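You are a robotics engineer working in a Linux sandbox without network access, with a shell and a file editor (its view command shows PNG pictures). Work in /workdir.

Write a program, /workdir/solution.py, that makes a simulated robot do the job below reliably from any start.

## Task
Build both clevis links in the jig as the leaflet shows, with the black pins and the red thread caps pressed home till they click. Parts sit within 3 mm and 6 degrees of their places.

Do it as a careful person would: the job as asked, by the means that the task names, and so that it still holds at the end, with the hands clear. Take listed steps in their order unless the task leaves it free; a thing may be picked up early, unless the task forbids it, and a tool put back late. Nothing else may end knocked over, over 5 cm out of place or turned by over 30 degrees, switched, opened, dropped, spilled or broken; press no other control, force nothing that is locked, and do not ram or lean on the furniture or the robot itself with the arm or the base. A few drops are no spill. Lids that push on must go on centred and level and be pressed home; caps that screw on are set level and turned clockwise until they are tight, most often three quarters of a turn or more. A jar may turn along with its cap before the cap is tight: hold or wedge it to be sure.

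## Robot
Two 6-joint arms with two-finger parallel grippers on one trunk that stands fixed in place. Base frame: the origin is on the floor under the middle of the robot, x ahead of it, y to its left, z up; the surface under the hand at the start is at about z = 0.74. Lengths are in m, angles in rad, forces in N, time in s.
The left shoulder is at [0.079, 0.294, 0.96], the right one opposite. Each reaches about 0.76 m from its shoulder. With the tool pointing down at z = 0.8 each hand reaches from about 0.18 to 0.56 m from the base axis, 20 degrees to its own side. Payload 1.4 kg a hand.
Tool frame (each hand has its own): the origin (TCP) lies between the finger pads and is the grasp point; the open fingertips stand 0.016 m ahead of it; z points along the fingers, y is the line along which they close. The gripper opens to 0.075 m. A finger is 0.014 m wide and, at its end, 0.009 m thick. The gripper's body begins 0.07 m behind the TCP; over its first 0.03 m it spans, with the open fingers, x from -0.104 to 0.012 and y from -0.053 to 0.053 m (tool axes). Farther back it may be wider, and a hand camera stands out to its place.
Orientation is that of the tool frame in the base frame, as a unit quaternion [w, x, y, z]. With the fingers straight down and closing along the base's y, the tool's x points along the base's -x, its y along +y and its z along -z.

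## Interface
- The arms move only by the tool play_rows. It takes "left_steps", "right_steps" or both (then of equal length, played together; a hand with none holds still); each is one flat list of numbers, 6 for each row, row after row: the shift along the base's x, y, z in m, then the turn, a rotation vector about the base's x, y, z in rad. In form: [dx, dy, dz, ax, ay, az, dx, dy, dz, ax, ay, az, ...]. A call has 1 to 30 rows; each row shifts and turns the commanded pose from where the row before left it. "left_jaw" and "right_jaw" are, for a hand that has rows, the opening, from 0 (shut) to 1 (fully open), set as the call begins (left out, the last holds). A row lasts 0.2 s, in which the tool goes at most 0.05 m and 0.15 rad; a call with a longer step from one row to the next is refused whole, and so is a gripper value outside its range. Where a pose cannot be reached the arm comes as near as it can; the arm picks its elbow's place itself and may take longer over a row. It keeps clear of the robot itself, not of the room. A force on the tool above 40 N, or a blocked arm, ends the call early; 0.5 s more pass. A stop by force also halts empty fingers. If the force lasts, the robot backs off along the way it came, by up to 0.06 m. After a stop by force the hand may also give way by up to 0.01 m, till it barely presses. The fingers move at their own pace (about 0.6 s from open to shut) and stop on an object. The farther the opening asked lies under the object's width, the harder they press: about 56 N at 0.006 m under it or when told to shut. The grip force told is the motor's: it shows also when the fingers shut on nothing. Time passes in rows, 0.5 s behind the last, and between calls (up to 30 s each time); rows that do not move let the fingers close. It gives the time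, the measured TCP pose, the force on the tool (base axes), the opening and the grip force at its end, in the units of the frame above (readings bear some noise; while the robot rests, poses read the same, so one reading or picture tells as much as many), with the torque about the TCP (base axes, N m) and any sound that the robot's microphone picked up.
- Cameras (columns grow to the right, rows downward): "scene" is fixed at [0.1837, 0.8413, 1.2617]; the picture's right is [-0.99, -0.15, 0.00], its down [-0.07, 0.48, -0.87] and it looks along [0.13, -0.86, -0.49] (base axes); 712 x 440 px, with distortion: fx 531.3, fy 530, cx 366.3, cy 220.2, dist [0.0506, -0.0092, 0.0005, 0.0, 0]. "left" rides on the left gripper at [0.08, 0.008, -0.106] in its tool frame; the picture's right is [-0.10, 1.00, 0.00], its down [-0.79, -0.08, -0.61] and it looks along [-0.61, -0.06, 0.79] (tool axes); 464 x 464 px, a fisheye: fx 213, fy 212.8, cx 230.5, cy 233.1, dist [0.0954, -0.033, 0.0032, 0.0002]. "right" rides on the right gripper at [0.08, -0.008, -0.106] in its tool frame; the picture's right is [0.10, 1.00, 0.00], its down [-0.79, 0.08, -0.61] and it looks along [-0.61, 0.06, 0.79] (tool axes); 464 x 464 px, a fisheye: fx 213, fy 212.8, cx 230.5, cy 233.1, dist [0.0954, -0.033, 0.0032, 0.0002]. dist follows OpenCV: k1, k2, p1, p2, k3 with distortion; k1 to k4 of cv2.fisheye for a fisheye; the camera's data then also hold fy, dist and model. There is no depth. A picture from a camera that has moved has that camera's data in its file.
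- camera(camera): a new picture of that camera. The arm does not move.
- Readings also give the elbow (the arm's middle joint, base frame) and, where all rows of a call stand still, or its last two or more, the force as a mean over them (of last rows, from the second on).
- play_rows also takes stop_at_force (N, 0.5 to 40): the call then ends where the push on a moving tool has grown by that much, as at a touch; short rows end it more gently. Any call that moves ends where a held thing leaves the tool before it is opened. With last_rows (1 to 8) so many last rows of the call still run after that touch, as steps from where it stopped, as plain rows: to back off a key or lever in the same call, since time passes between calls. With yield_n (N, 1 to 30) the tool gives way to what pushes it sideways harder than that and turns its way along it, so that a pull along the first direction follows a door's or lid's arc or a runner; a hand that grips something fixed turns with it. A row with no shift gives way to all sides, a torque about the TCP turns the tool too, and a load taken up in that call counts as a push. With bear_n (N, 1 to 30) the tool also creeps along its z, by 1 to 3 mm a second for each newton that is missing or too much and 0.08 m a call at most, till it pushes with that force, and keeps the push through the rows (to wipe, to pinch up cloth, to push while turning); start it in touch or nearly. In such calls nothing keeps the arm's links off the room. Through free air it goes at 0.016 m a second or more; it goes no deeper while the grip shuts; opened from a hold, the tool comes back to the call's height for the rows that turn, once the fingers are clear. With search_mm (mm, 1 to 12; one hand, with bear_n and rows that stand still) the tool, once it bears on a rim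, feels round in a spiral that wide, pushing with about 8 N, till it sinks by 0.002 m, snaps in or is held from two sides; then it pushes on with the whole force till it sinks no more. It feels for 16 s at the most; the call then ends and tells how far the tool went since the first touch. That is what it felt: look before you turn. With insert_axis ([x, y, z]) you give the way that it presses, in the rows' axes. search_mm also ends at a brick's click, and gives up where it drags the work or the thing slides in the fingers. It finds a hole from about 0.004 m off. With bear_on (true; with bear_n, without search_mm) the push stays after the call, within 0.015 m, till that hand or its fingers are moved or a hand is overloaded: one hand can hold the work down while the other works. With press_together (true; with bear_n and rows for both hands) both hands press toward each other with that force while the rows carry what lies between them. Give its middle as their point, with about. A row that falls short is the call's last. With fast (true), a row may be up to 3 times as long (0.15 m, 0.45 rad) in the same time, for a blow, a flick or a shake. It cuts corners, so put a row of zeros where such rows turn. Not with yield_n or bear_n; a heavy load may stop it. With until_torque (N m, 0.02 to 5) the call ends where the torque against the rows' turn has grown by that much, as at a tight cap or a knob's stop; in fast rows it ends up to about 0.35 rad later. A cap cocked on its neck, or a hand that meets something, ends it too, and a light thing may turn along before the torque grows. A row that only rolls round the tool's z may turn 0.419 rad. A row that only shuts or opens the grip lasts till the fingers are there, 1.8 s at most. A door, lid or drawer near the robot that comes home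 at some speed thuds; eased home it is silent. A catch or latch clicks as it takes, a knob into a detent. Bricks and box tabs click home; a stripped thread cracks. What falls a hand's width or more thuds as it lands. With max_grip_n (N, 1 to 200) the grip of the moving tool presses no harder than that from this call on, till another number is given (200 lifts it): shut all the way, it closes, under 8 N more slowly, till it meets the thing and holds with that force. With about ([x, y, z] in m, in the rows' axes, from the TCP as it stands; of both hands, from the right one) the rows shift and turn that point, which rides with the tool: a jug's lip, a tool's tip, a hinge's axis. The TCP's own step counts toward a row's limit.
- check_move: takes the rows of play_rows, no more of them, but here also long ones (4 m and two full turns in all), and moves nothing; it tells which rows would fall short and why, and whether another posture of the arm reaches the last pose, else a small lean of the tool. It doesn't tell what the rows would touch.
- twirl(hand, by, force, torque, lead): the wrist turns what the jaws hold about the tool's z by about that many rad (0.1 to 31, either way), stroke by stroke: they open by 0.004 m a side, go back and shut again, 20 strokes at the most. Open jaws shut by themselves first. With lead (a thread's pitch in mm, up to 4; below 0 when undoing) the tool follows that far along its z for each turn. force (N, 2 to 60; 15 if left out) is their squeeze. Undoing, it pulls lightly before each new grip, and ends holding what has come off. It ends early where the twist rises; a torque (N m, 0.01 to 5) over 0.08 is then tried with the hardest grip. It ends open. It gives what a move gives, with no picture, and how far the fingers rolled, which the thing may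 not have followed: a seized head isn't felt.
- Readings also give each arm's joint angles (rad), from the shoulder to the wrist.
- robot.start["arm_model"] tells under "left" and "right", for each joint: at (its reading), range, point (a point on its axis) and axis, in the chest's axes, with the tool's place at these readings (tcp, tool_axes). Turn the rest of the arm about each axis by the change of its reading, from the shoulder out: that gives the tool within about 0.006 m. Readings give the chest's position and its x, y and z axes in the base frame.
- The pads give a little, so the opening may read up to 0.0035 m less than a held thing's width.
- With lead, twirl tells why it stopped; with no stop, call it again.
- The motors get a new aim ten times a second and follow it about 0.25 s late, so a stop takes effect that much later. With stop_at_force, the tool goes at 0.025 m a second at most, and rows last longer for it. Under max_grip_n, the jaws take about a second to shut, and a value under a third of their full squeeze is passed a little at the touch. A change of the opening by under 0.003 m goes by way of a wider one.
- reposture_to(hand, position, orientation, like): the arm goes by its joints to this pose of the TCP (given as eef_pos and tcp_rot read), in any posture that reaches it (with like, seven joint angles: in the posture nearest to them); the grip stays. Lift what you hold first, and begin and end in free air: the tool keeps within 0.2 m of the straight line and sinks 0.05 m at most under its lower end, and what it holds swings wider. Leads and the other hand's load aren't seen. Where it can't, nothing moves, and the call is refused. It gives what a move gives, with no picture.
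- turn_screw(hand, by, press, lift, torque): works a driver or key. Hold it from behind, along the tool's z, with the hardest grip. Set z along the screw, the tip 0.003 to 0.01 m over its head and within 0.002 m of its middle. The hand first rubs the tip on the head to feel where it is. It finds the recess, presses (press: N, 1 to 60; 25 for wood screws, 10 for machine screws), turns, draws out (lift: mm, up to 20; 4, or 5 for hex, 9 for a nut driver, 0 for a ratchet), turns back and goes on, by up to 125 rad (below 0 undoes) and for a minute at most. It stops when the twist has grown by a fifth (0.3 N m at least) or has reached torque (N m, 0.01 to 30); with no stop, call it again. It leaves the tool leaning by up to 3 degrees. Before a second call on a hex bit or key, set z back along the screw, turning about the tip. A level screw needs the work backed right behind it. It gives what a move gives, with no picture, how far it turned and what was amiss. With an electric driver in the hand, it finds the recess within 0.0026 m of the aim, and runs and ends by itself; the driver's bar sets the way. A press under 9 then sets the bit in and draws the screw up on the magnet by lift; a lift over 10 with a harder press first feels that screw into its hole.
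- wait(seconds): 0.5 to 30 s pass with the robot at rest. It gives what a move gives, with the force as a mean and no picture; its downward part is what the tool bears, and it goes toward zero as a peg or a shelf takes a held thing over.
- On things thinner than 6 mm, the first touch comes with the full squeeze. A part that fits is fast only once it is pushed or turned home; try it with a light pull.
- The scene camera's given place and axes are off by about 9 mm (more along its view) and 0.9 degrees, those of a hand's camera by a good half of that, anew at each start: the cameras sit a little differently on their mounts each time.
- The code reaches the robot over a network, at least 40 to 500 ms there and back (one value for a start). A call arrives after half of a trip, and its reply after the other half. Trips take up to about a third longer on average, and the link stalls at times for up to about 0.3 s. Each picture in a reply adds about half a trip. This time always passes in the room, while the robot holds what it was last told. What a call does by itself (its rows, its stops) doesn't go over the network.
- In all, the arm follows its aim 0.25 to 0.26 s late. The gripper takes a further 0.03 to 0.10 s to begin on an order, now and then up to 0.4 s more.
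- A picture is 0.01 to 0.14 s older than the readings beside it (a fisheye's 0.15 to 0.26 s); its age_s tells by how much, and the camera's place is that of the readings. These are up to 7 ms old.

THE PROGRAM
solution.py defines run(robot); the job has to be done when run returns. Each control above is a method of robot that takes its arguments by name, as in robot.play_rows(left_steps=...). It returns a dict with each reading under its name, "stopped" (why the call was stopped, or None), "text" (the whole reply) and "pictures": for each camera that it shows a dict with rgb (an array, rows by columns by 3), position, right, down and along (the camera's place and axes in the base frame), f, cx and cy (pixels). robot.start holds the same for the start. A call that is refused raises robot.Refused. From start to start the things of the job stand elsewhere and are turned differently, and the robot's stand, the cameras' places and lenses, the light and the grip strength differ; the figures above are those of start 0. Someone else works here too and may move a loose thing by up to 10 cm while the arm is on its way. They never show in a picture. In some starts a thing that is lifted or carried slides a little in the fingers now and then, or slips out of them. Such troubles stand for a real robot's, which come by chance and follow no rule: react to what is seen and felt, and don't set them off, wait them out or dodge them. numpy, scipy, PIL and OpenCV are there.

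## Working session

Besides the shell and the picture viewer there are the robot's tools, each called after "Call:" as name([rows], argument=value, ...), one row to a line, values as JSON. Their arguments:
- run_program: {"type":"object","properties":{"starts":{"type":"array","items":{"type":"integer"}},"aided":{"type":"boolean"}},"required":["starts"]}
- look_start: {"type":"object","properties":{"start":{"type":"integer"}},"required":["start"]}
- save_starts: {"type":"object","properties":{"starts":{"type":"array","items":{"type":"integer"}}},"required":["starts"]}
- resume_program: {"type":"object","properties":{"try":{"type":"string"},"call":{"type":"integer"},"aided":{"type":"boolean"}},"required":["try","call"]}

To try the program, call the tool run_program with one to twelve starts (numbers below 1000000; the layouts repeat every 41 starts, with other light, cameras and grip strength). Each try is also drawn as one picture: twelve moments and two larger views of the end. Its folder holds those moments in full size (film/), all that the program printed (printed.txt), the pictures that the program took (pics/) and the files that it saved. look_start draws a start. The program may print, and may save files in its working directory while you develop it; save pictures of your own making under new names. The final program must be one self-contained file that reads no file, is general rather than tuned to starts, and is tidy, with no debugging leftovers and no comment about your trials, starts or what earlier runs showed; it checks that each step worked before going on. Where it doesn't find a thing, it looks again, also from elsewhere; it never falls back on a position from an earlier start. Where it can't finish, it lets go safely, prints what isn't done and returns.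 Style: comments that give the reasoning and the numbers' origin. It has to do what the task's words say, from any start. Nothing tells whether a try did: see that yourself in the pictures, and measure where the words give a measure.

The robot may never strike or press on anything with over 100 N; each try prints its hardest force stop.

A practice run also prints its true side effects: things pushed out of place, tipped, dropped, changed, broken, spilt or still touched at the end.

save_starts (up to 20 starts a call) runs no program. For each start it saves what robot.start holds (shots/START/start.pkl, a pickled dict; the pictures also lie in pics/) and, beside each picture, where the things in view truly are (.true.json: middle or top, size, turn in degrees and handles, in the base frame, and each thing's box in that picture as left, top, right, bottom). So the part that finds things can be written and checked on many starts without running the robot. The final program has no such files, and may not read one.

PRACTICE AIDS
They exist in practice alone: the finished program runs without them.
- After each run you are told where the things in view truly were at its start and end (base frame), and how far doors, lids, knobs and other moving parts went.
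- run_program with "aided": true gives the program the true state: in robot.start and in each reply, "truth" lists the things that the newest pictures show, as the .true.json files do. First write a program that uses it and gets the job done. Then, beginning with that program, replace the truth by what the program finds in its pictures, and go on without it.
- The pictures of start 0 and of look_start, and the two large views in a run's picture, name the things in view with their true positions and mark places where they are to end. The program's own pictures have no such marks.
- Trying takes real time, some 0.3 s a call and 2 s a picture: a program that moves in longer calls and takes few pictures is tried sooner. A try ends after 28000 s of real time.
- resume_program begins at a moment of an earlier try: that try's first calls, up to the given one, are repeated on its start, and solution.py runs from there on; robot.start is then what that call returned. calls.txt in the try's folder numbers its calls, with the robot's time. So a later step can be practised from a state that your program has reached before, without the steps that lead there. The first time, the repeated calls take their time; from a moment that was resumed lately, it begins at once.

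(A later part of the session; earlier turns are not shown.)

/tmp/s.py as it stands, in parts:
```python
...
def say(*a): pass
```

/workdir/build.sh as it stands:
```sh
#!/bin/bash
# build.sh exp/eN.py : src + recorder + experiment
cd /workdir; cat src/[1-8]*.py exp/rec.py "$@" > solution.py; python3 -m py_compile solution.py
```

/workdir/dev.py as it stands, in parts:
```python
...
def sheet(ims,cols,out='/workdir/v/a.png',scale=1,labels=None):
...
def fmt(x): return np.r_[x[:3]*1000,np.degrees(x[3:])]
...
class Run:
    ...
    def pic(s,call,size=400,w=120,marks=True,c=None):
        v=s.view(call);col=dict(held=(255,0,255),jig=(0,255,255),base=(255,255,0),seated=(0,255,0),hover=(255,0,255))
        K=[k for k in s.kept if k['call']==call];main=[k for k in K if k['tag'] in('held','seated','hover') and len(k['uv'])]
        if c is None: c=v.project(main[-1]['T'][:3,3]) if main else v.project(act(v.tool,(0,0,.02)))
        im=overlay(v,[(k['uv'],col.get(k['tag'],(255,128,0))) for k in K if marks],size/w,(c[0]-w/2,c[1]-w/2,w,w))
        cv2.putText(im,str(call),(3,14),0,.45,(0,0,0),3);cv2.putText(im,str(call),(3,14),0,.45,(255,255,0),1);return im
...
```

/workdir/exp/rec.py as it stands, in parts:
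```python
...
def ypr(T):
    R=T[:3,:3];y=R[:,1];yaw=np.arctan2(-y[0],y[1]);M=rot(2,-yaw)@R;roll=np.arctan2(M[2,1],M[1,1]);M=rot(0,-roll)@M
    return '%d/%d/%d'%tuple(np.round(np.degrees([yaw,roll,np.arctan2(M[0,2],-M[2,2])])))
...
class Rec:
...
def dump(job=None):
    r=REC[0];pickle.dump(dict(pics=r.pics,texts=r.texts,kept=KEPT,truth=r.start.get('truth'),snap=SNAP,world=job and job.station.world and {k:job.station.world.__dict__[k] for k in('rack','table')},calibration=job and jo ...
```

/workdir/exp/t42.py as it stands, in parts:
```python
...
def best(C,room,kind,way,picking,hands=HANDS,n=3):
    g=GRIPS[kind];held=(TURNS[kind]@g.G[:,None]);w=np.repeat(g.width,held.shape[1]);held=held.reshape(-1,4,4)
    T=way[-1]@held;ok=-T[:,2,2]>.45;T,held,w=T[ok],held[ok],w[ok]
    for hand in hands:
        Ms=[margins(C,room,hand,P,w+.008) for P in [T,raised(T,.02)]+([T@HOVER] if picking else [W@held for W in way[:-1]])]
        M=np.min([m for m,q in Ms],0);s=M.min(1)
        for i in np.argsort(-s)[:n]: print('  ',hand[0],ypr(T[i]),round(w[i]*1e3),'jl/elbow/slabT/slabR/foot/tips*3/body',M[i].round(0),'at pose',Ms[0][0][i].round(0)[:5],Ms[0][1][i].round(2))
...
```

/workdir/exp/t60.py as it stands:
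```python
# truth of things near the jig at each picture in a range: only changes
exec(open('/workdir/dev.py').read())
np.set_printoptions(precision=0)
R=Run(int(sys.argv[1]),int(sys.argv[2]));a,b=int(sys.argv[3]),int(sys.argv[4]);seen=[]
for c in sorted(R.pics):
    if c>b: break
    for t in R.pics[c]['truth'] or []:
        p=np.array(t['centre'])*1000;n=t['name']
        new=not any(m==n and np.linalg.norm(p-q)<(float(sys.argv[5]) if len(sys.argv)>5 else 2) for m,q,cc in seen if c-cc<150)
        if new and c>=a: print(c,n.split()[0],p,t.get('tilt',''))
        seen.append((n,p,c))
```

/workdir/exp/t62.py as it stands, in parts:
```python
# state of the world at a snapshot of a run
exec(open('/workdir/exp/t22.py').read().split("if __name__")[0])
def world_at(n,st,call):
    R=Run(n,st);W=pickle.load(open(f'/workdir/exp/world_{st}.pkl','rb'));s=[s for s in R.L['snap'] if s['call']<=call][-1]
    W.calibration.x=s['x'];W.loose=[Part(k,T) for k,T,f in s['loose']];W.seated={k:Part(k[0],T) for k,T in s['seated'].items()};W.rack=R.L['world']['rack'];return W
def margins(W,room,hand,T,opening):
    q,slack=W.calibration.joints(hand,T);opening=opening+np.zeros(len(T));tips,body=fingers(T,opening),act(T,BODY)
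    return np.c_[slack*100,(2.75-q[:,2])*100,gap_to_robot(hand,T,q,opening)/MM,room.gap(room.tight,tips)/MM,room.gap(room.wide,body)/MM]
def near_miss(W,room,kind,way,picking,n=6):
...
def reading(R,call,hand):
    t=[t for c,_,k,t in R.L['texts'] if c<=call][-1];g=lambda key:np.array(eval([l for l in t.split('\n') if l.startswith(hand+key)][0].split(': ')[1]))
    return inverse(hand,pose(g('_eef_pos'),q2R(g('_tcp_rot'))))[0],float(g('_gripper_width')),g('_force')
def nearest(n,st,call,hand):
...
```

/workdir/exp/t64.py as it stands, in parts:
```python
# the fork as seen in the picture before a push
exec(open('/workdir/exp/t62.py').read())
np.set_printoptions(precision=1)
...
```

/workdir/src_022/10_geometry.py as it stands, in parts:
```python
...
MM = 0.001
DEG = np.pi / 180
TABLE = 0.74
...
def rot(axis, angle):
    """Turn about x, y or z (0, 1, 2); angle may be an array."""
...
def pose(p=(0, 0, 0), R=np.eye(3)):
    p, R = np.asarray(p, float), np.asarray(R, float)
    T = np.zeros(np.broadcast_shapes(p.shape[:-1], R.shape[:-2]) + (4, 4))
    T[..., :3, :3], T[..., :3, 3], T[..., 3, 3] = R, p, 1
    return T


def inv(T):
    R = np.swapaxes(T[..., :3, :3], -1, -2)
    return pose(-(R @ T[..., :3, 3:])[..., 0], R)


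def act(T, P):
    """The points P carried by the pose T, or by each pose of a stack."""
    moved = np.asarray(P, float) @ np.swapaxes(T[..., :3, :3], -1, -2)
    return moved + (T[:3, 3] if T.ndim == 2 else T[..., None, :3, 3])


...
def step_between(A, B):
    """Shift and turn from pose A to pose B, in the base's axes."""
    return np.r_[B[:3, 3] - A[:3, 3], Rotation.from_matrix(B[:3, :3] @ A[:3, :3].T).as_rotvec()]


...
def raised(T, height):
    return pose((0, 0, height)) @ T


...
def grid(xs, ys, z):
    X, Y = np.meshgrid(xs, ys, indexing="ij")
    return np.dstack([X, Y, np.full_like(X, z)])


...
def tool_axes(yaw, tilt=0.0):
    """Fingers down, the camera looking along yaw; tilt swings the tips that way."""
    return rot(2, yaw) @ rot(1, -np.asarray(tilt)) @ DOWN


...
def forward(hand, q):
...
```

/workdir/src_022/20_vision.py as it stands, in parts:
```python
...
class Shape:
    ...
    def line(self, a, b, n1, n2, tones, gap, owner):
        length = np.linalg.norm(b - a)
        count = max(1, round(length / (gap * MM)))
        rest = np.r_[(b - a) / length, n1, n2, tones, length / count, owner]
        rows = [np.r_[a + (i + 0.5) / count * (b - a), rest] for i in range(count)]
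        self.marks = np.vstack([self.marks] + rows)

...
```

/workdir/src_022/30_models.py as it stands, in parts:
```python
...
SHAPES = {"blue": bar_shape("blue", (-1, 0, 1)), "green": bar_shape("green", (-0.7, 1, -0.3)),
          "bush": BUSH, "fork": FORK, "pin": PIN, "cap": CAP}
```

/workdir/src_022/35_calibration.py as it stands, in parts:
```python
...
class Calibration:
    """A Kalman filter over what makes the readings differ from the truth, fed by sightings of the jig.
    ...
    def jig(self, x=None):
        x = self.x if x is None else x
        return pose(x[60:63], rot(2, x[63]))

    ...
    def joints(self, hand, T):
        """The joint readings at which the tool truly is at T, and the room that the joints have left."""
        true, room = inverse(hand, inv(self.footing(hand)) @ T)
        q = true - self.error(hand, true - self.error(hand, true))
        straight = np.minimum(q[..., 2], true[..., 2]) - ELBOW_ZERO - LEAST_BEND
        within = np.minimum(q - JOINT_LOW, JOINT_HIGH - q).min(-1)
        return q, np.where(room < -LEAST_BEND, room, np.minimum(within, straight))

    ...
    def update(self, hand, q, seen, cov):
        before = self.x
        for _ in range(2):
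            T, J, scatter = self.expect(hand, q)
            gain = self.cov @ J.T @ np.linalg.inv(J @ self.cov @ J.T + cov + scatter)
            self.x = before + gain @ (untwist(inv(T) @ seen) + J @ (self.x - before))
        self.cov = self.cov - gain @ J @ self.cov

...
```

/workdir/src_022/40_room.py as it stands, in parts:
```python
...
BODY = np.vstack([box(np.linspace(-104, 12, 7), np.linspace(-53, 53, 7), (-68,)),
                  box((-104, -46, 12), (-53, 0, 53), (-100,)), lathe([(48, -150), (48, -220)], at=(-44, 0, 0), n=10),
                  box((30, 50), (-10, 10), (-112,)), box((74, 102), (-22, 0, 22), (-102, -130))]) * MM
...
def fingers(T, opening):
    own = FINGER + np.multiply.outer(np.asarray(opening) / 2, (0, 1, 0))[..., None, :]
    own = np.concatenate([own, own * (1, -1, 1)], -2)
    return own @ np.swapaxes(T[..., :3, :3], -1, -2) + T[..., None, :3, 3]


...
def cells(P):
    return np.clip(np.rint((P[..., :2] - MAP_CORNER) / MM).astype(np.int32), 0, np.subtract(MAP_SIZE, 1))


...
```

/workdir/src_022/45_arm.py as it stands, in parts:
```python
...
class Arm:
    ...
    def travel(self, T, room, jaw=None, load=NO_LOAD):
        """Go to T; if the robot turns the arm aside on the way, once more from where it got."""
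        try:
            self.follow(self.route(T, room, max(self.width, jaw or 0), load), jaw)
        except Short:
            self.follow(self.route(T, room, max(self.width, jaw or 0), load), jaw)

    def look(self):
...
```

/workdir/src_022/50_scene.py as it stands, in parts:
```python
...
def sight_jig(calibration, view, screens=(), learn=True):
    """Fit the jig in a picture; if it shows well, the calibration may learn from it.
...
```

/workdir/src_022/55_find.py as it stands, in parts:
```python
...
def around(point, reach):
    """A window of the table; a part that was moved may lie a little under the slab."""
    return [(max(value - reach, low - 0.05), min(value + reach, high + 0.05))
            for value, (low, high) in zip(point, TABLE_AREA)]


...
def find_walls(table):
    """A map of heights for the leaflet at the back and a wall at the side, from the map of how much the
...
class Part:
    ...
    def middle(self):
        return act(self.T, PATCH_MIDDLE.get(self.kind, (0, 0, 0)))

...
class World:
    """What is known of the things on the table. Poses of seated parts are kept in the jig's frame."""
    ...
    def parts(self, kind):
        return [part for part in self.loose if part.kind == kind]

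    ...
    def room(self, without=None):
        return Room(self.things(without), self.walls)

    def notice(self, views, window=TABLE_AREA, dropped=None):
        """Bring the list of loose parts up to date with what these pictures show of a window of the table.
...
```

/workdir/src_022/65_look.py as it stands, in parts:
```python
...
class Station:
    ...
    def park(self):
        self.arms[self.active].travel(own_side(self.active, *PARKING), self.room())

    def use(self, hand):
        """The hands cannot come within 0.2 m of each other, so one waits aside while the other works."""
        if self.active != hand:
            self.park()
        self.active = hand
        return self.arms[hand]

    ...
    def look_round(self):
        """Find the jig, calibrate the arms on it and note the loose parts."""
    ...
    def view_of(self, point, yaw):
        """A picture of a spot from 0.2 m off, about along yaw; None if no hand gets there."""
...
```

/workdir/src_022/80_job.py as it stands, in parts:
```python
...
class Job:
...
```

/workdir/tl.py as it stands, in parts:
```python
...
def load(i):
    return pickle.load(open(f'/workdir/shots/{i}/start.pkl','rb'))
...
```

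```bash
cd /workdir && export OMP_NUM_THREADS=1 && W=190 ./lg 22 53 173 200 " (held|jig|base|carry|spot|lookout|rack|orient) " | cut -c1-130; W=190 ./lg 22 53 451 530 " (held|jig|base|carry|spot|rack|orient|line_up|advance|press|GAUGE) " | cut -c1-130;  python3 exp/t60.py 22 53 173 700 4 | grep -E "black"
```

```text
 173  276 SEATED m0.92 s0.83 l116 [-0.03 0.11 -0.69 -0.32 -0.02 -0.01] [1.74 1.74]
 173  276 HOME ('bush', 'blue', 1)
 173  276 MOVE ('bush', 'blue', -1) right cost 2.6 w20 [ 0.19 -0.13 0.75] -40/0/-20 direct
 175  282 first [ 0.76 0.6 -0. 0.09 0.08 0. ] True
 178  288 hover [-0.11 0.12 -0.34 0.1 0.08 0. ] m0.89 s0.69 l111
 178  288 hover [-1.98 -1.05 -0.95 0.09 0.06 -0. ] m0.98 s0.80 l116
 181  293 settle [-1.47 -1.4 -6.51] 1.50
 183  298 settle [-2.43 -1.61 -6.39] 1.50
 185  302 settle [-2.47 -2. -6.02] 1.50
 187  306 settle [-2.55 -1.91 -5.8 ] 1.50
 187  306 TROUBLE the fingers do not get down to the bush
 192  313 search bush [ 0.19 -0.13 0.75] right ['fork', 'fork', 'fork', 'fork', 'pin', 'pin', 'pin', 'cap', 'cap', 'cap', 'cap', '
 192  313 MOVE ('bush', 'blue', -1) right cost 3.2 w20 [ 0.19 -0.12 0.75] -40/0/-20 direct
 194  317 first [ 0.18 0.06 -0. 0.23 0.1 0. ] True
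 197  322 hover [-0.04 0.06 -0.13 0.22 0.1 -0. ] m0.91 s0.66 l117
 197  322 hover [-0.15 -0.29 0.14 0.25 0.09 -0. ] m1.00 s0.79 l120
 200  328 settle [-1.19 -0.69 -5.32] 1.53
 451  763 HOME ('pin', 'green', 1)
 451  763 MOVE ('pin', 'blue', -1) right cost 0.0 w17 [ 0.26 -0.29 0.76] 10/0/1 direct
 451  763 lookout 15/0/-10 parallax 45 steep 17
 453  766 first [0. 0. 0. 0. 0. 0.] False
 453  766 REPLAN
 455  769 search pin [ 0.26 -0.29 0.78] right ['pin', 'cap', 'cap', 'cap', 'cap', 'pin', 'pin']
 457  789 search pin [ 0.15 -0.29 0.74] right ['pin', 'cap', 'cap', 'cap', 'cap', 'pin', 'pin']
 459  805 search pin [ 0.26 -0.29 0.78] right ['pin', 'cap', 'cap', 'cap', 'cap', 'pin', 'pin']
 461  814 search pin [ 0.26 -0.29 0.78] right ['pin', 'cap', 'pin', 'pin', 'cap', 'cap', 'cap']
 461  814 MOVE ('pin', 'green', -1) right cost 5.9 w17 [ 0.68 -0.19 0.76] 50/0/55 via [0.42 0. 0.76]
 461  814 lookout 45/0/50 parallax 39 steep 43
 463  833 first [ 2.18 4.4 0. -0.21 0.51 0. ] True
 466  838 hover [-0.02 -0.01 -0.13 -0.32 0.34 0. ] m0.93 s0.79 l146
 466  838 hover [ 1.36 -1.14 -2.05 -0.55 0.72 0. ] m0.94 s0.72 l167
 468  842 settle [-1.2 -1.17 2.74] 30.39
 469  845 settle [-2.72 -0.41 -3.25] 30.39
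 470  848 settle [-2.29 0.22 -0.91] 30.39
 471  849 width 15.80 17.40 [ 1.51 0. -0.52 -0. 0.27 0. ]
 474  852 TEXT ['right hand out of reach, approached as far as the arm can: row 5 (row 5: the arm is stretched; short by 0.004 m a
 481  863 MOVE ('pin', 'blue', 1) right cost 0.0 w17 [0.42 0. 0.76] 90/0/0 direct
 481  863 lookout 105/0/0 parallax 37 steep 27
 483  868 first [0. 0. 0. 0. 0. 0.] False
 483  868 REPLAN
 485  874 search pin [0.42 0. 0.78] right ['cap', 'pin', 'pin', 'cap', 'cap', 'cap', 'pin', 'pin']
 485  874 MOVE ('pin', 'green', -1) right cost 6.1 w17 [ 0.39 -0.02 0.75] 21/0/1 via [0.43 0. 0.75]
 485  874 lookout 30/0/10 parallax 39 steep 27
 487  886 first [-0.91 2.54 -0.06 2.89 -3.82 0. ] True
 490  891 hover [-0.08 0.63 -0.97 1.35 -0.31 -0.24] m0.82 s0.55 l185
 490  891 hover [ 1.6 -1.1 2.11 1.67 1.87 1.34] m0.93 s0.59 l146
 493  897 settle [ 6.44 3.71 -7.15] 0.03
 495  902 settle [ 6.18 3.47 -7.03] 0.03
 496  903 TEXT ['stopped in row 6 (right hand): the force on the tool passed its limit at 40 N (the readings are from after the st
 496  903 TROUBLE the right arm was stopped: stopped in row 6 (right hand): the force on the tool passed its limit at 40 N (the re
 501  910 search pin [ 0.38 -0.02 0.75] right ['cap', 'pin', 'pin', 'cap', 'cap', 'cap', 'pin', 'pin']
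 501  910 MOVE ('pin', 'green', -1) right cost 6.2 w17 [ 0.4 -0.02 0.75] 30/10/-9 via [0.43 0. 0.75]
 501  910 lookout 15/0/10 parallax 40 steep 31
 503  924 first [-0.68 0.2 -2.85 -4.22 4.32 2.6 ] True
 506  930 hover [-0.18 0.03 -1.14 2.42 4.5 0.48] m0.64 s0.50 l201
 506  930 hover [-1.13 1.06 -0.28 1.27 4.93 -0.73] m0.70 s0.51 l186
 509  940 settle [-33.66 -12.37 0.03] 1.05
 511  947 settle [-33.09 -12.78 0.09] 1.05
 513  954 settle [-32.73 -13.24 0.12] 1.05
 515  962 settle [-32.25 -13.34 0.13] 1.05
 515  962 TROUBLE the fingers do not get down to the pin
 520  968 search pin [ 0.38 -0.03 0.75] right ['cap', 'pin', 'pin', 'cap', 'cap', 'cap', 'pin', 'pin']
 520  968 MOVE ('pin', 'green', -1) right cost 5.6 w17 [ 0.51 -0.35 0.75] 0/0/-1 via [ 0.47 -0.01 0.75]
 520  968 lookout -30/0/20 parallax 39 steep 36
 522  984 first [ 0. -1.12 -0.67 0.43 1.8 4.7 ] True
 525  993 hover [ 0.12 -0.56 -0.66 -1.53 -0.45 0.19] m0.82 s0.60 l188
 525  993 hover [ 1.29 -1.91 -1.48 -0.63 0.16 -0.23] m0.87 s0.72 l118
 528  999 settle [ 3.84 -2.27 2.19] 4.20
 530 1003 settle [ 0.42 -1.71 1.81] 4.20
429 black [ 242. -405.  783.] 1
431 black [261.  17. 798.] 1
431 black [ 683. -189.  761.] 0
437 black [270.  -1. 795.] 2
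439 black [254.  -6. 797.] 0
443 black [256.  -3. 802.] 0
453 black [255.  -2. 768.] 0
473 black [ 684. -190.  779.] 2
485 black [394. -17. 748.] 82
503 black [398. -22. 748.] 82
535 black [ 507. -347.  757.] 94
537 black [471.  -8. 754.] 83
545 black [470.  -9. 748.] 82
556 black [469.  -8. 767.] 81
558 black [ 335. -125.  802.] 1
561 black [ 335. -126.  798.] 1
564 black [ 336. -109.  799.] 1
566 black [ 339. -109.  805.] 1
579 black [ 335. -110.  768.] 0
590 black [ 278. -282.  771.] 82
611 black [ 258. -115.  803.] 2
614 black [ 254. -112.  798.] 1
617 black [255. -98. 801.] 1
632 black [255. -98. 768.] 0
653 black [395. -26. 767.] 82
655 black [429.   2. 764.] 82
663 black [427.   0. 748.] 82
678 black [336.  25. 801.] 1
681 black [338.  24. 797.] 0
684 black [335.   8. 801.] 1
695 black [336.  10. 769.] 0
```

```bash
cd /workdir && export OMP_NUM_THREADS=1 && python3 - <<'E'
s=open('exp/t62.py').read()
a=s.index('def world_at');b=s.index('def margins')
s='''# state of the world at a snapshot of a run
exec(open('/workdir/dev.py').read())
exec('def ypr'+open('/workdir/exp/rec.py').read().split('def ypr')[1].split('REC=')[0])
def world_at(n,st,call):
    R=Run(n,st);W=World.__new__(World);s=[s for s in R.L['snap'] if s['call']<=call][-1]
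    W.calibration=Calibration();W.calibration.__dict__.update(R.L['calibration']);W.table=R.L['world']['table'];W.walls=find_walls(W.table);W.hints={k:[] for k in SHAPES}
    W.calibration.x=s['x'];W.loose=[Part(k,T) for k,T,f in s['loose']];W.seated={k:Part(k[0],T) for k,T in s['seated'].items()};W.rack=R.L['world']['rack'];return W
'''+s[b:]
open('exp/t62.py','w').write(s)
E
python3 - <<'E'
exec(open('/workdir/exp/t62.py').read())
for a in [(22,53,181,'right'),(22,53,200,'right'),(22,53,493,'right'),(22,53,509,'right'),(22,59,709,'left'),(22,79,352,'left')]: nearest(*a)
R=Run(22,53)
for c,_,k,t in R.L['texts']:
    if 488<=c<=512:
        q,w,F=reading(R,c,'right');Tr=forward('right',q)
        rows=np.reshape(k['right_steps'],(-1,6))
        print(c,len(rows),k.get('right_jaw'),'read',(Tr[:3,3]/MM).round(1),ypr(Tr),'w%.1f'%(w/MM),F,'sum',fmt(rows.sum(0)).round(1))
sheet([R.pic(c,400,400,c=(232,232)) for c in (178,490,506)],3)
E
```

```text
22 53 181 -40/1/-21 [ 194.72 -126.46  768.38] 0.028 [ 0.9 -2.2 11.9]
    finger jig gap to hull 7.2 [-32.55  18.18   4.96] 4.2
    tip bush 3.0 [ -4.51 -11.11  16.74]
22 53 200 -40/0/-20 [ 195.33 -126.06  768.29] 0.0278 [ 1.1 -3.4 13.9]
    finger jig gap to hull 6.0 [-39.98  21.57  -2.01] 7.7
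    tip bush 3.0 [ -4.58 -10.98  16.67]
22 53 493 22/4/4 [374.81 -29.03 768.08] 0.0253 [-1.7 -1.8  8.7]
    tip jig 0.9 [ 5.83 13.45 16.23]
22 53 509 32/11/-8 [420.98 -18.41 760.26] 0.0251 [ 2.5 -2.   9.4]
    tip table 1.3 [ -5.66 -17.47  16.53]
    tip pin 2.6 [ 6.6  10.14 16.61]
22 59 709 -8/-20/11 [ 408.8  -143.14  770.79] 0.0239 [1.3 0.5 4. ]
    tip rack 0.8 [-2.33 12.1  16.01]
    finger cap gap to hull -15.9 [ 4.22 11.09  3.04] -0.9
    tip cap 0.3 [ 6.31 11.98 12.85]
22 79 352 11/0/-36 [185.1  293.18 764.52] 0.0748 [-0.1  0.3  7.2]
    finger table gap to hull 7.7 [-126.62  -58.68  -62.69] 21.3
    tip fork 2.3 [-1.73 35.11 16.33]
488 8 None read [367.  -27.5 801.3] 19/4/4 w25.3 [-0.8  0.3  0.5] sum [-125.3   23.3   -1.9   -1.3    4.7   -8.6]
489 3 None read [368.6 -28.  784.2] 19/4/4 w25.3 [-5.1 -4.7  1. ] sum [  2.7   0.9 -17.5   0.1  -0.5   0.3]
491 4 None read [371.9 -29.5 771.8] 21/6/3 w25.3 [-1.3 -1.1 -0.4] sum [  4.1  -1.3 -12.3   1.8   2.1   1.3]
492 12 None read [374.7 -26.6 768.5] 21/6/3 w25.3 [ 0.4 -0.1  6.5] sum [ -1.2   0.  -13.7  -0.4   0.2   0.1]
493 6 None read [374.3 -26.1 768.3] 21/6/3 w25.3 [-1.7 -1.8  8.7] sum [ 1.6  1.7 -8.  -0.4 -0.3  0.2]
494 11 None read [374.8 -26.4 768.6] 21/6/3 w25.3 [-0.9 -1.8  7.3] sum [ 1.7 -0.1  3.6 -0.  -0.1 -0.1]
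495 6 None read [374.5 -25.9 768.2] 21/6/3 w25.3 [-1.6 -2.6  8.7] sum [ 1.3  1.3 -5.9  0.1 -0.3 -0. ]
496 11 None read [376.5 -22.9 760.2] 21/5/4 w25.3 [0.1 0.5 0.6] sum [ 1.2  0.   3.   0.  -0.1 -0. ]
497 2 None read [378.6 -24.6 758.1] 21/5/4 w25.2 [-3.1 -0.9  9.8] sum [  5.7  -6.8 -22.7  -1.7  -1.2   0.3]
498 2 0.38933333333333336 read [378.  -23.1 759.6] 21/5/4 w28.9 [0.8 1.  0.9] sum [0. 0. 0. 0. 0. 0.]
499 4 None read [383.4 -27.8 761.6] 21/4/4 w28.9 [-1.2 -1.   0.1] sum [ 3.9  1.  27.3  0.3 -0.5 -0.4]
500 8 0.26666666666666666 read [391.6 -24.1 803.2] -1/0/10 w20.2 [1.6 0.5 0. ] sum [  4.8   5.4  42.3  -2.4  -5.8 -22.3]
502 8 0.33866666666666667 read [422.   58.1 790.7] 14/1/10 w25.0 [-0.7 -0.6  0.4] sum [ 30.1  81.1 -18.7   0.4   0.8  15.2]
504 12 None read [432.2 -10.4 781.9] 32/10/-5 w25.0 [-1.4 -1.7  2.4] sum [ 10.2 -68.9  -6.1   3.9  18.4  17. ]
505 6 None read [412.  -23.7 771. ] 31/10/-11 w25.0 [-0.7 -1.5  0.2] sum [-20.6 -10.9  -8.4  -3.2   5.   -0.1]
507 5 None read [419.  -18.  763.6] 31/13/-9 w25.2 [ 0.2 -0.8  4.9] sum [  5.2   7.7 -23.8   4.3   0.9  -0.3]
508 15 None read [419.3 -17.3 762.9] 30/13/-9 w25.5 [ 2.6 -1.1  8.4] sum [ -6.5  -0.3 -10.1  -0.7   1.4  -0. ]
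509 16 None read [418.8 -17.1 762.6] 30/13/-9 w25.1 [ 2.5 -2.   9.4] sum [-5.2  3.5 -7.2  0.3  0.9  0.1]
510 15 None read [418.5 -16.7 762.7] 31/13/-9 w25.1 [ 1.5 -2.7  8.8] sum [ 0.3  3.   2.8  0.6 -0.2  0.2]
511 16 None read [418.2 -16.7 762.5] 31/13/-9 w25.1 [ 2.5 -2.6 10.8] sum [-2.7  0.1 -5.  -0.2  0.6  0.1]
512 15 None read [417.6 -16.5 762.8] 31/13/-9 w25.1 [ 2.3 -2.4 10.7] sum [ 0.9  2.4  2.9  0.6 -0.2 -0.1]
```

View /workdir/v/a.png

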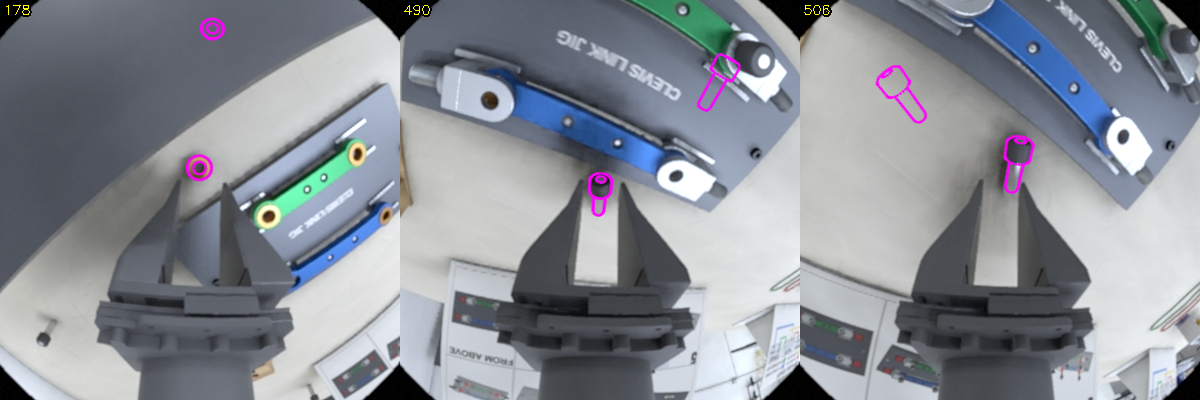

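```bash
cd /workdir && export OMP_NUM_THREADS=1 && cat > exp/e14.py <<'E'
def run(robot):
    robot=Rec(robot);job=Job(robot);S=job.station;out=[]
    try:
        S.look_round();W=S.world;room=W.room();best=None
        on=lambda P:W.table[np.rint((P[...,0]-.17)/.005).astype(int).clip(0,150),np.rint((P[...,1]+.7)/.005).astype(int)]
        for x,y,yaw in product(np.arange(.26,.5,.01),np.arange(-.35,.36,.01),(0,-20,20,-40,40)):
            P=act(pose((x,y,0),rot(2,yaw*DEG)),grid(np.arange(-.03,.15,.01),np.arange(-.07,.071,.01),0).reshape(-1,3))
            bad=(room.wide[tuple(cells(P).T)]>TABLE+MM).sum()+(W.walls[tuple(cells(P).T)]>0).sum()+(on(P)<.15).sum()+abs(yaw)/100+abs(x-.33)
            if best is None or bad<best[0]: best=bad,x,y,yaw
        _,x,y,yaw=best;hand='left' if y>0 else 'right';arm=S.use(hand);say('SPOT',best)
        def touch(R,p,opening,level=TABLE,tag=''):
            T=pose(p,R);low=np.vstack([fingers(T,opening),act(T,BODY)])[:,2].min();T=raised(T,level-low)
            if W.calibration.joints(hand,T)[1]<.03: return
            try:
                arm.travel(raised(T,.03),room,opening) if np.linalg.norm((arm.pose()-T)[:2,3])>.02 else arm.line(raised(T,.03),jaw=opening)
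                arm.line(raised(T,.016),step=.008,learn=.5,shake=True)
                res=[]
                for d in (.004,-.002,-.008):
                    arm.line(raised(T,d),step=.003,learn=0);r=robot.last
                    res.append((d,arm.pose(),arm.width,np.array(r[hand+'_force']),np.array(r[hand+'_moment'])))
                    if arm.pose()[2,3]-T[2,3]-d>.006: break
                out.append((tag,T,res));arm.line(raised(arm.pose(),.03),learn=0)
            except Trouble as e: say('TROUBLE',e)
        for opening in (.028,.075):
            for tilt in (0,-15,-22,-28,-34,-40,-46) if opening<.05 else (0,-28,-36,-44):
                touch(tool_axes(yaw*DEG,tilt*DEG),(x,y,.76),opening,tag=(0,tilt,opening))
        for roll,tilt in ((15,0),(30,0),(45,0),(-30,0),(20,-25),(-20,-25),(35,-20),(0,25),(0,0)):
            touch(rot(2,yaw*DEG)@rot(0,roll*DEG)@tool_axes(0,tilt*DEG),(x,y,.76),.02,tag=(roll,tilt,.02))
    except Exception as e: say(traceback.format_exc()[-1200:]);print(repr(e)[:200])
    pickle.dump(out,open('touch.pkl','wb'));S.park();dump(job);print(len(out))
E
./build.sh exp/e14.py
```

```text
(no output)
```

Call:
run_program(starts=[2,8], aided=true)

```text
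start 2: the program ran to its end; ended at 219 s after 113 calls; force stops 0; side effects: none; picture: runs/023_start2/film.png
truly, at the start (base frame, m): blue link bar middle [0.528, 0.045, 0.745], turned -174.0 degrees; bronze bush middle [0.292, -0.278, 0.745], turned -74.0 degrees; steel clevis fork middle [0.283, 0.37, 0.752], turned 127.0 degrees; bronze bush middle [0.379, -0.148, 0.745], turned -114.0 degrees; steel clevis fork middle [0.364, 0.351, 0.752], turned 110.0 degrees; green link bar middle [0.515, 0.199, 0.745], turned 14.0 degrees; bronze bush middle [0.548, -0.296, 0.745], turned -159.0 degrees; steel clevis fork middle [0.462, 0.282, 0.752], turned 106.0 degrees; bronze bush middle [0.408, -0.238, 0.745], turned -17.0 degrees; steel clevis fork middle [0.57, 0.33, 0.752], turned 69.0 degrees; black lock pin middle [0.421, -0.012, 0.761], turned -46.0 degrees; red thread cap middle [0.487, -0.08, 0.754], turned -90.0 degrees; black lock pin middle [0.346, -0.276, 0.761], turned -128.0 degrees; red thread cap middle [0.487, -0.12, 0.754], turned -90.0 degrees; black lock pin middle [0.386, 0.039, 0.761], turned -38.0 degrees; red thread cap middle [0.487, -0.16, 0.754], turned -90.0 degrees
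truly, at the end (base frame, m): blue link bar middle [0.528, 0.045, 0.745], turned -174.0 degrees; bronze bush middle [0.292, -0.278, 0.745], turned -74.0 degrees; steel clevis fork middle [0.283, 0.37, 0.752], turned 127.0 degrees; bronze bush middle [0.379, -0.148, 0.745], turned -114.0 degrees; steel clevis fork middle [0.364, 0.351, 0.752], turned 110.0 degrees; green link bar middle [0.515, 0.199, 0.745], turned 14.0 degrees; bronze bush middle [0.548, -0.296, 0.745], turned -159.0 degrees; steel clevis fork middle [0.462, 0.282, 0.752], turned 106.0 degrees; bronze bush middle [0.408, -0.238, 0.745], turned -17.0 degrees; steel clevis fork middle [0.57, 0.33, 0.752], turned 69.0 degrees; black lock pin middle [0.421, -0.012, 0.761], turned -46.0 degrees; red thread cap middle [0.487, -0.08, 0.754], turned -90.0 degrees; black lock pin middle [0.346, -0.276, 0.761], turned -128.0 degrees; red thread cap middle [0.487, -0.12, 0.754], turned -90.0 degrees; black lock pin middle [0.386, 0.039, 0.761], turned -38.0 degrees; red thread cap middle [0.487, -0.16, 0.754], turned -90.0 degrees
15

start 8: the program crashed; ended at 247 s after 120 calls; force stops 0; side effects: none; picture: runs/023_start8/film.png
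truly, at the start (base frame, m): blue link bar middle [0.252, -0.092, 0.745], turned -43.0 degrees; bronze bush middle [0.484, -0.011, 0.745], turned -100.0 degrees; steel clevis fork middle [0.265, 0.357, 0.752], turned 101.0 degrees; bronze bush middle [0.379, -0.13, 0.745], turned -15.0 degrees; steel clevis fork middle [0.442, 0.225, 0.752], turned 62.0 degrees; green link bar middle [0.475, 0.36, 0.745], turned -84.0 degrees; bronze bush middle [0.563, 0.072, 0.745], turned 45.0 degrees; steel clevis fork middle [0.363, 0.317, 0.752], turned 102.0 degrees; bronze bush middle [0.463, -0.306, 0.745], turned -145.0 degrees; steel clevis fork middle [0.365, 0.41, 0.752], turned 94.0 degrees; black lock pin middle [0.544, -0.252, 0.761], turned 46.0 degrees; red thread cap middle [0.457, -0.068, 0.754], turned -92.0 degrees; black lock pin middle [0.498, 0.051, 0.761], turned 49.0 degrees; red thread cap middle [0.455, -0.108, 0.754], turned -92.0 degrees; black lock pin middle [0.37, -0.31, 0.761], turned 141.0 degrees; red thread cap middle [0.453, -0.148, 0.754], turned -92.0 degrees
truly, at the end (base frame, m): blue link bar middle [0.252, -0.092, 0.745], turned -43.0 degrees; bronze bush middle [0.484, -0.011, 0.745], turned -100.0 degrees; steel clevis fork middle [0.265, 0.357, 0.752], turned 101.0 degrees; bronze bush middle [0.379, -0.13, 0.745], turned -15.0 degrees; steel clevis fork middle [0.442, 0.225, 0.752], turned 62.0 degrees; green link bar middle [0.475, 0.36, 0.745], turned -84.0 degrees; bronze bush middle [0.563, 0.072, 0.745], turned 45.0 degrees; steel clevis fork middle [0.363, 0.317, 0.752], turned 102.0 degrees; bronze bush middle [0.463, -0.306, 0.745], turned -145.0 degrees; steel clevis fork middle [0.365, 0.41, 0.752], turned 94.0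 degrees; black lock pin middle [0.544, -0.252, 0.761], turned 46.0 degrees; red thread cap middle [0.457, -0.068, 0.754], turned -92.0 degrees; black lock pin middle [0.498, 0.051, 0.761], turned 49.0 degrees; red thread cap middle [0.455, -0.108, 0.754], turned -92.0 degrees; black lock pin middle [0.37, -0.31, 0.761], turned 141.0 degrees; red thread cap middle [0.453, -0.148, 0.754], turned -92.0 degrees
Traceback (most recent call last):
  File "solution.py", line 2515, in run
    pickle.dump(out,open('touch.pkl','wb'));S.park();dump(job);print(len(out))
                                            ~~~~~~^^
  File "solution.py", line 1720, in park
    self.arms[self.active].travel(own_side(self.active, *PARKING), self.room())
    ~~~~~~~~~~~~~~~~~~~~~~~~~~~~~^^^^^^^^^^^^^^^^^^^^^^^^^^^^^^^^^^^^^^^^^^^^^^
  File "solution.py", line 916, in travel
    self.follow(self.route(T, room, max(self.width, jaw or 0), load), jaw)
    ~~~~~~~~~~~^^^^^^^^^^^^^^^^^^^^^^^^^^^^^^^^^^^^^^^^^^^^^^^^^^^^^^^^^^^
  File "solution.py", line 822, in follow
    self.play(commands + commands[-1:], jaw)
    ~~~~~~~~~^^^^^^^^^^^^^^^^^^^^^^^^^^^^^^^
  File "solution.py", line 800, in play
    raise Trouble(f"the {self.hand} arm was stopped: {reply['stopped']}")
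<run_path>.Trouble: the right arm was stopped: stopped in row 4 (right hand): the arm was blocked; the commanded pose is now the measured one
```

```bash
cd /workdir && export OMP_NUM_THREADS=1 && grep -E "SPOT|TROUBLE|TEXT" runs/023_start*/log.txt | cut -c1-200 | head -30; python3 - <<'E'
exec(open('/workdir/exp/t62.py').read())
np.set_printoptions(precision=1)
for st in (2,8):
    print(st)
    for tag,T,res in pickle.load(open(f'runs/023_start{st}/touch.pkl','rb')):
        s=''
        for d,P,w,F,M in res:
            f=fingers(P,w)[:,2].min();b=act(P,BODY)[:,2].min()
            s+=' | %s f%.1f b%.1f Fz%.0f M%s'%(ypr(P),(f-TABLE)/MM,(b-TABLE)/MM,F[2],(P[:3,:3].T@M)[:2].round(1))
        print(tag,s)
E
```

```text
runs/023_start2/log.txt:  30   38 SPOT (np.float64(0.2500000000000001), np.float64(0.3800000000000001), np.float64(-0.35), -20)
runs/023_start2/log.txt:  81  151 TEXT ['the right forearm leant on something, up to 6 N']
runs/023_start2/log.txt:  82  154 TEXT ['the right forearm leant on something, up to 6 N']
runs/023_start2/log.txt:  83  156 TEXT ['the right forearm leant on something, up to 9 N']
runs/023_start2/log.txt:  84  158 TEXT ['the right forearm leant on something, up to 10 N']
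runs/023_start2/log.txt:  85  159 TEXT ['the right forearm leant on something, up to 9 N']
runs/023_start2/log.txt:  86  160 TEXT ['the right forearm leant on something, up to 29 N']
runs/023_start2/log.txt:  87  164 TEXT ['the right forearm leant on something, up to 31 N']
runs/023_start2/log.txt:  88  168 TEXT ['the right forearm leant on something, up to 33 N', 'hardest press of base, trunk or arm so far: 32 N']
runs/023_start2/log.txt:  89  169 TEXT ['the right forearm leant on something, up to 29 N', 'hardest press of base, trunk or arm so far: 32 N']
runs/023_start2/log.txt:  90  170 TEXT ['the right forearm leant on something, up to 11 N', 'hardest press of base, trunk or arm so far: 32 N', 'stopped in row 4 (right hand): the arm was blocked; the
runs/023_start2/log.txt:  90  170 TROUBLE the right arm was stopped: stopped in row 4 (right hand): the arm was blocked; the commanded pose is now the measured one
runs/023_start2/log.txt:  91  172 TEXT ['the right forearm leant on something, up to 21 N', 'hardest press of base, trunk or arm so far: 32 N', 'stopped in row 4 (right hand): the arm was blocked; the
runs/023_start2/log.txt:  91  172 TROUBLE the right arm was stopped: stopped in row 4 (right hand): the arm was blocked; the commanded pose is now the measured one
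runs/023_start2/log.txt:  92  176 TEXT ['hardest press of base, trunk or arm so far: 32 N']
runs/023_start2/log.txt:  93  178 TEXT ['hardest press of base, trunk or arm so far: 32 N']
runs/023_start2/log.txt:  94  180 TEXT ['hardest press of base, trunk or arm so far: 32 N']
runs/023_start2/log.txt:  95  182 TEXT ['hardest press of base, trunk or arm so far: 32 N']
runs/023_start2/log.txt:  96  183 TEXT ['hardest press of base, trunk or arm so far: 32 N']
runs/023_start2/log.txt:  97  185 TEXT ['the right forearm leant on something, up to 18 N', 'hardest press of base, trunk or arm so far: 32 N']
runs/023_start2/log.txt:  98  188 TEXT ['the right forearm leant on something, up to 26 N', 'hardest press of base, trunk or arm so far: 32 N']
runs/023_start2/log.txt:  99  191 TEXT ['the right forearm leant on something, up to 23 N', 'hardest press of base, trunk or arm so far: 32 N']
runs/023_start2/log.txt: 100  192 TEXT ['the right forearm leant on something, up to 21 N', 'hardest press of base, trunk or arm so far: 32 N']
runs/023_start2/log.txt: 101  198 TEXT ['the right forearm leant on something, up to 13 N', 'hardest press of base, trunk or arm so far: 32 N']
runs/023_start2/log.txt: 102  201 TEXT ['hardest press of base, trunk or arm so far: 32 N']
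runs/023_start2/log.txt: 103  202 TEXT ['hardest press of base, trunk or arm so far: 32 N']
runs/023_start2/log.txt: 104  204 TEXT ['hardest press of base, trunk or arm so far: 32 N']
runs/023_start2/log.txt: 105  205 TEXT ['hardest press of base, trunk or arm so far: 32 N']
runs/023_start2/log.txt: 106  206 TEXT ['hardest press of base, trunk or arm so far: 32 N']
runs/023_start2/log.txt: 107  208 TEXT ['hardest press of base, trunk or arm so far: 32 N']
2
(0, 0, 0.028)  | -20/0/0 f3.7 b87.7 Fz1 M[-0.  0.] | -20/0/0 f2.1 b85.7 Fz4 M[0. 0.] | -20/0/0 f1.6 b85.2 Fz8 M[ 0.1 -0.1]
(0, -15, 0.028)  | -20/0/-15 f3.1 b58.3 Fz1 M[ 0. -0.] | -20/0/-15 f2.7 b57.6 Fz4 M[ 0.1 -0.1] | -20/0/-15 f2.4 b57.3 Fz5 M[ 0.  -0.1]
(0, -22, 0.028)  | -20/0/-22 f4.4 b46.2 Fz-0 M[0. 0.] | -20/0/-22 f3.1 b44.4 Fz3 M[ 0. -0.] | -20/0/-22 f2.8 b43.5 Fz6 M[ 0.1 -0. ]
(0, -28, 0.028)  | -20/0/-28 f5.2 b33.2 Fz-0 M[-0. -0.] | -20/0/-28 f5.0 b32.5 Fz3 M[ 0.  -0.1]
(0, -34, 0.028)  | -20/0/-34 f7.8 b22.1 Fz2 M[-0.  -0.1] | -20/0/-34 f7.5 b21.8 Fz4 M[ 0.1 -0.2]
(0, 0, 0.075)  | -20/0/0 f2.6 b86.4 Fz0 M[ 0. -0.] | -20/0/0 f1.9 b85.3 Fz4 M[ 0.2 -0. ] | -20/0/0 f1.4 b84.8 Fz7 M[ 0.2 -0.1]
(0, -28, 0.075)  | -20/0/-28 f5.1 b32.8 Fz1 M[ 0.1 -0.1] | -20/0/-28 f4.6 b32.2 Fz3 M[ 0.1 -0.1]
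(0, -36, 0.075)  | -20/0/-36 f8.1 b18.0 Fz1 M[ 0. -0.] | -20/0/-37 f7.4 b17.1 Fz4 M[ 0.1 -0.2]
(15, 0, 0.02)  | -20/15/0 f4.3 b75.2 Fz-0 M[0. 0.] | -20/15/0 f3.3 b74.0 Fz5 M[ 0.1 -0.1] | -20/15/0 f2.5 b73.2 Fz10 M[0.2 0. ]
(30, 0, 0.02)  | -19/30/0 f9.3 b62.2 Fz3 M[0.  0.1] | -19/30/1 f4.2 b57.3 Fz5 M[0.  0.2]
(45, 0, 0.02)  | -11/45/4 f21.0 b54.2 Fz7 M[0.  0.1]
(-20, -25, 0.02)  | -21/-20/-24 f4.6 b25.2 Fz1 M[-0.1 -0.1] | -21/-20/-24 f4.5 b24.8 Fz4 M[-0.1 -0.1]
(35, -20, 0.02)  | -15/35/-17 f17.5 b39.3 Fz6 M[-0.  0.]
(0, 25, 0.02)  | -20/0/25 f2.7 b69.0 Fz2 M[ 0. -0.] | -21/0/25 f2.1 b68.4 Fz9 M[0.1 0. ] | -20/0/25 f1.7 b67.6 Fz16 M[-0.1  0.1]
(0, 0, 0.02)  | -20/0/0 f2.3 b86.3 Fz2 M[-0.  0.] | -20/0/0 f2.0 b85.8 Fz4 M[ 0. -0.] | -20/0/-1 f1.5 b84.4 Fz9 M[-0.  -0.1]
8
(0, 0, 0.028)  | -40/0/0 f3.0 b86.9 Fz0 M[-0.  0.] | -40/0/0 f1.2 b84.7 Fz7 M[ 0.1 -0. ] | -40/0/0 f0.7 b84.1 Fz14 M[ 0.3 -0.1]
(0, -15, 0.028)  | -40/0/-15 f3.5 b58.8 Fz1 M[-0. -0.] | -40/0/-15 f1.9 b56.4 Fz4 M[ 0. -0.] | -40/0/-15 f1.0 b55.5 Fz9 M[ 0.2 -0. ]
(0, -22, 0.028)  | -40/0/-22 f4.3 b45.1 Fz0 M[-0.   0.1] | -40/0/-23 f2.1 b41.3 Fz3 M[0.1 0. ] | -40/0/-23 f1.6 b40.8 Fz9 M[ 0.2 -0. ]
(0, -28, 0.028)  | -40/0/-28 f4.0 b32.3 Fz0 M[-0.  0.] | -40/0/-28 f3.7 b31.4 Fz4 M[ 0.1 -0.1] | -40/0/-28 f3.1 b30.5 Fz8 M[ 0.2 -0.3]
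(0, -34, 0.028)  | -40/0/-34 f6.8 b21.5 Fz3 M[ 0.  -0.1] | -40/0/-34 f6.6 b20.4 Fz6 M[ 0.1 -0.3]
(0, -40, 0.028)  | -40/0/-40 f6.3 b12.5 Fz4 M[ 0.1 -0.4] | -40/0/-40 f5.6 b11.6 Fz6 M[ 0.2 -0.5]
(0, -46, 0.028)  | -39/0/-45 f9.6 b11.7 Fz4 M[0. 0.] | -39/0/-45 f7.2 b9.3 Fz8 M[ 0.2 -0.5]
(0, 0, 0.075)  | -40/0/0 f3.1 b87.0 Fz-0 M[ 0. -0.] | -40/0/0 f1.4 b85.4 Fz5 M[ 0.2 -0. ] | -40/0/0 f0.7 b84.7 Fz15 M[ 0.6 -0. ]
(0, -28, 0.075)  | -40/0/-28 f4.1 b31.9 Fz2 M[ 0.1 -0.1] | -40/0/-28 f3.5 b31.5 Fz6 M[ 0.3 -0.2] | -40/0/-28 f3.1 b30.2 Fz8 M[ 0.3 -0.2]
(0, -36, 0.075)  | -40/0/-36 f7.2 b17.6 Fz3 M[ 0.1 -0.1] | -40/0/-36 f6.8 b17.1 Fz6 M[ 0.3 -0.2]
(15, 0, 0.02)  | -40/15/0 f4.3 b74.9 Fz-0 M[-0.  0.] | -40/15/0 f4.3 b74.9 Fz1 M[-0.  0.]
(-30, 0, 0.02)  | -40/-30/0 f3.9 b56.6 Fz2 M[-0. -0.] | -40/-30/1 f3.1 b55.7 Fz8 M[-0.1  0. ] | -40/-30/0 f2.4 b54.9 Fz12 M[-0.2  0. ]
(20, -25, 0.02)  | -38/20/-24 f10.4 b30.7 Fz7 M[0.  0.1]
(-20, -25, 0.02)  | -41/-20/-25 f3.8 b23.2 Fz1 M[-0. -0.] | -40/-20/-25 f3.4 b22.3 Fz6 M[-0.1 -0.1] | -40/-20/-26 f2.9 b20.5 Fz9 M[-0.2 -0.2]
(35, -20, 0.02)  | -30/35/-15 f11.7 b35.1 Fz11 M[-0.1 -0.1]
```

```bash
cd /workdir && export OMP_NUM_THREADS=1 && grep -l "leant" runs/0{19,20,22}*/log.txt; cat > exp/e15.py <<'E'
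def run(robot):
    robot=Rec(robot);job=Job(robot);S=job.station;out=[]
    try:
        S.look_round();W=S.world;room=W.room();arm=S.use('left');J=W.calibration.jig()
        if J[0,0]<0: say('flipped')
        peg=act(J,np.array([40,16,15.8])*MM)
        R=J[:3,:3]@tool_axes(0,-12*DEG)
        arm.travel(pose(peg+(0,0,.05),R),room,0.001);sight_jig(W.calibration,arm.look());J=W.calibration.jig();peg=act(J,np.array([40,16,15.8])*MM)
        for side,ds in ((4,(0,7,10,13,16,20,24,28,33,38,44,52,62)),(12,(0,16,33,45))):
          for d in ds:
            z=np.interp(d,(0,6,33,104),(16,16,4.5,-56));T=pose(peg-R@(np.array([-d,side,z])*MM),R)
            tip=act(T,(0,0,.016))[2];
            try:
                arm.line(raised(T,.012));arm.line(raised(T,.007),step=.008,learn=.5,shake=True)
                arm.line(raised(T,max(-.012,J[2,3]-.003-tip)),step=.003,learn=0);r=robot.last
                out.append((side,d,act(inv(arm.pose()),peg)/MM,(fingers(inv(J)@arm.pose(),0)[:16,2].min())/MM,r['left_force'],r['left_moment']))
                arm.line(raised(arm.pose(),.02),learn=0)
            except Trouble as e: say('TROUBLE',e)
        for kind in ('fork','bush'):
            p=min(W.parts(kind),key=lambda p:np.linalg.norm(p.middle()[:2]-(.36,.25 if kind=='fork' else -.2)));arm=S.use('left' if p.T[1,3]>0 else 'right')
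            v=S.view_of(p.middle(),0);W.notice([v],around(p.middle(),.06));arm=S.arms[v.hand]
            top=act(p.T,np.array((18,0,0))*MM)+(0,0,.012) if kind=='fork' else p.T[:3,3]+(0,0,.0055)
            R=tool_axes(0,-20*DEG);T=pose(top-R@(-.006,0,.016),R)
            arm.travel(raised(T,.02),W.room(),0.002 if kind=='fork' else .008);arm.line(raised(T,.006),step=.008,learn=.5,shake=True);arm.line(raised(T,-.005),step=.003,learn=0)
            a=arm.pose();arm.line(pose((.035,0,0))@raised(T,-.005),step=.005,learn=0);b=arm.pose();arm.line(raised(b,.03),learn=0);arm.look()
            print(kind,top/MM,fmt(step_between(T,a))[:3],fmt(step_between(a,b))[:3])
        S.park()
    except Exception as e: say(traceback.format_exc()[-1200:]);print(repr(e)[:200])
    pickle.dump(out,open('touch.pkl','wb'));dump(job);print(len(out))
E
./build.sh exp/e15.py
```

```text
(no output)
```

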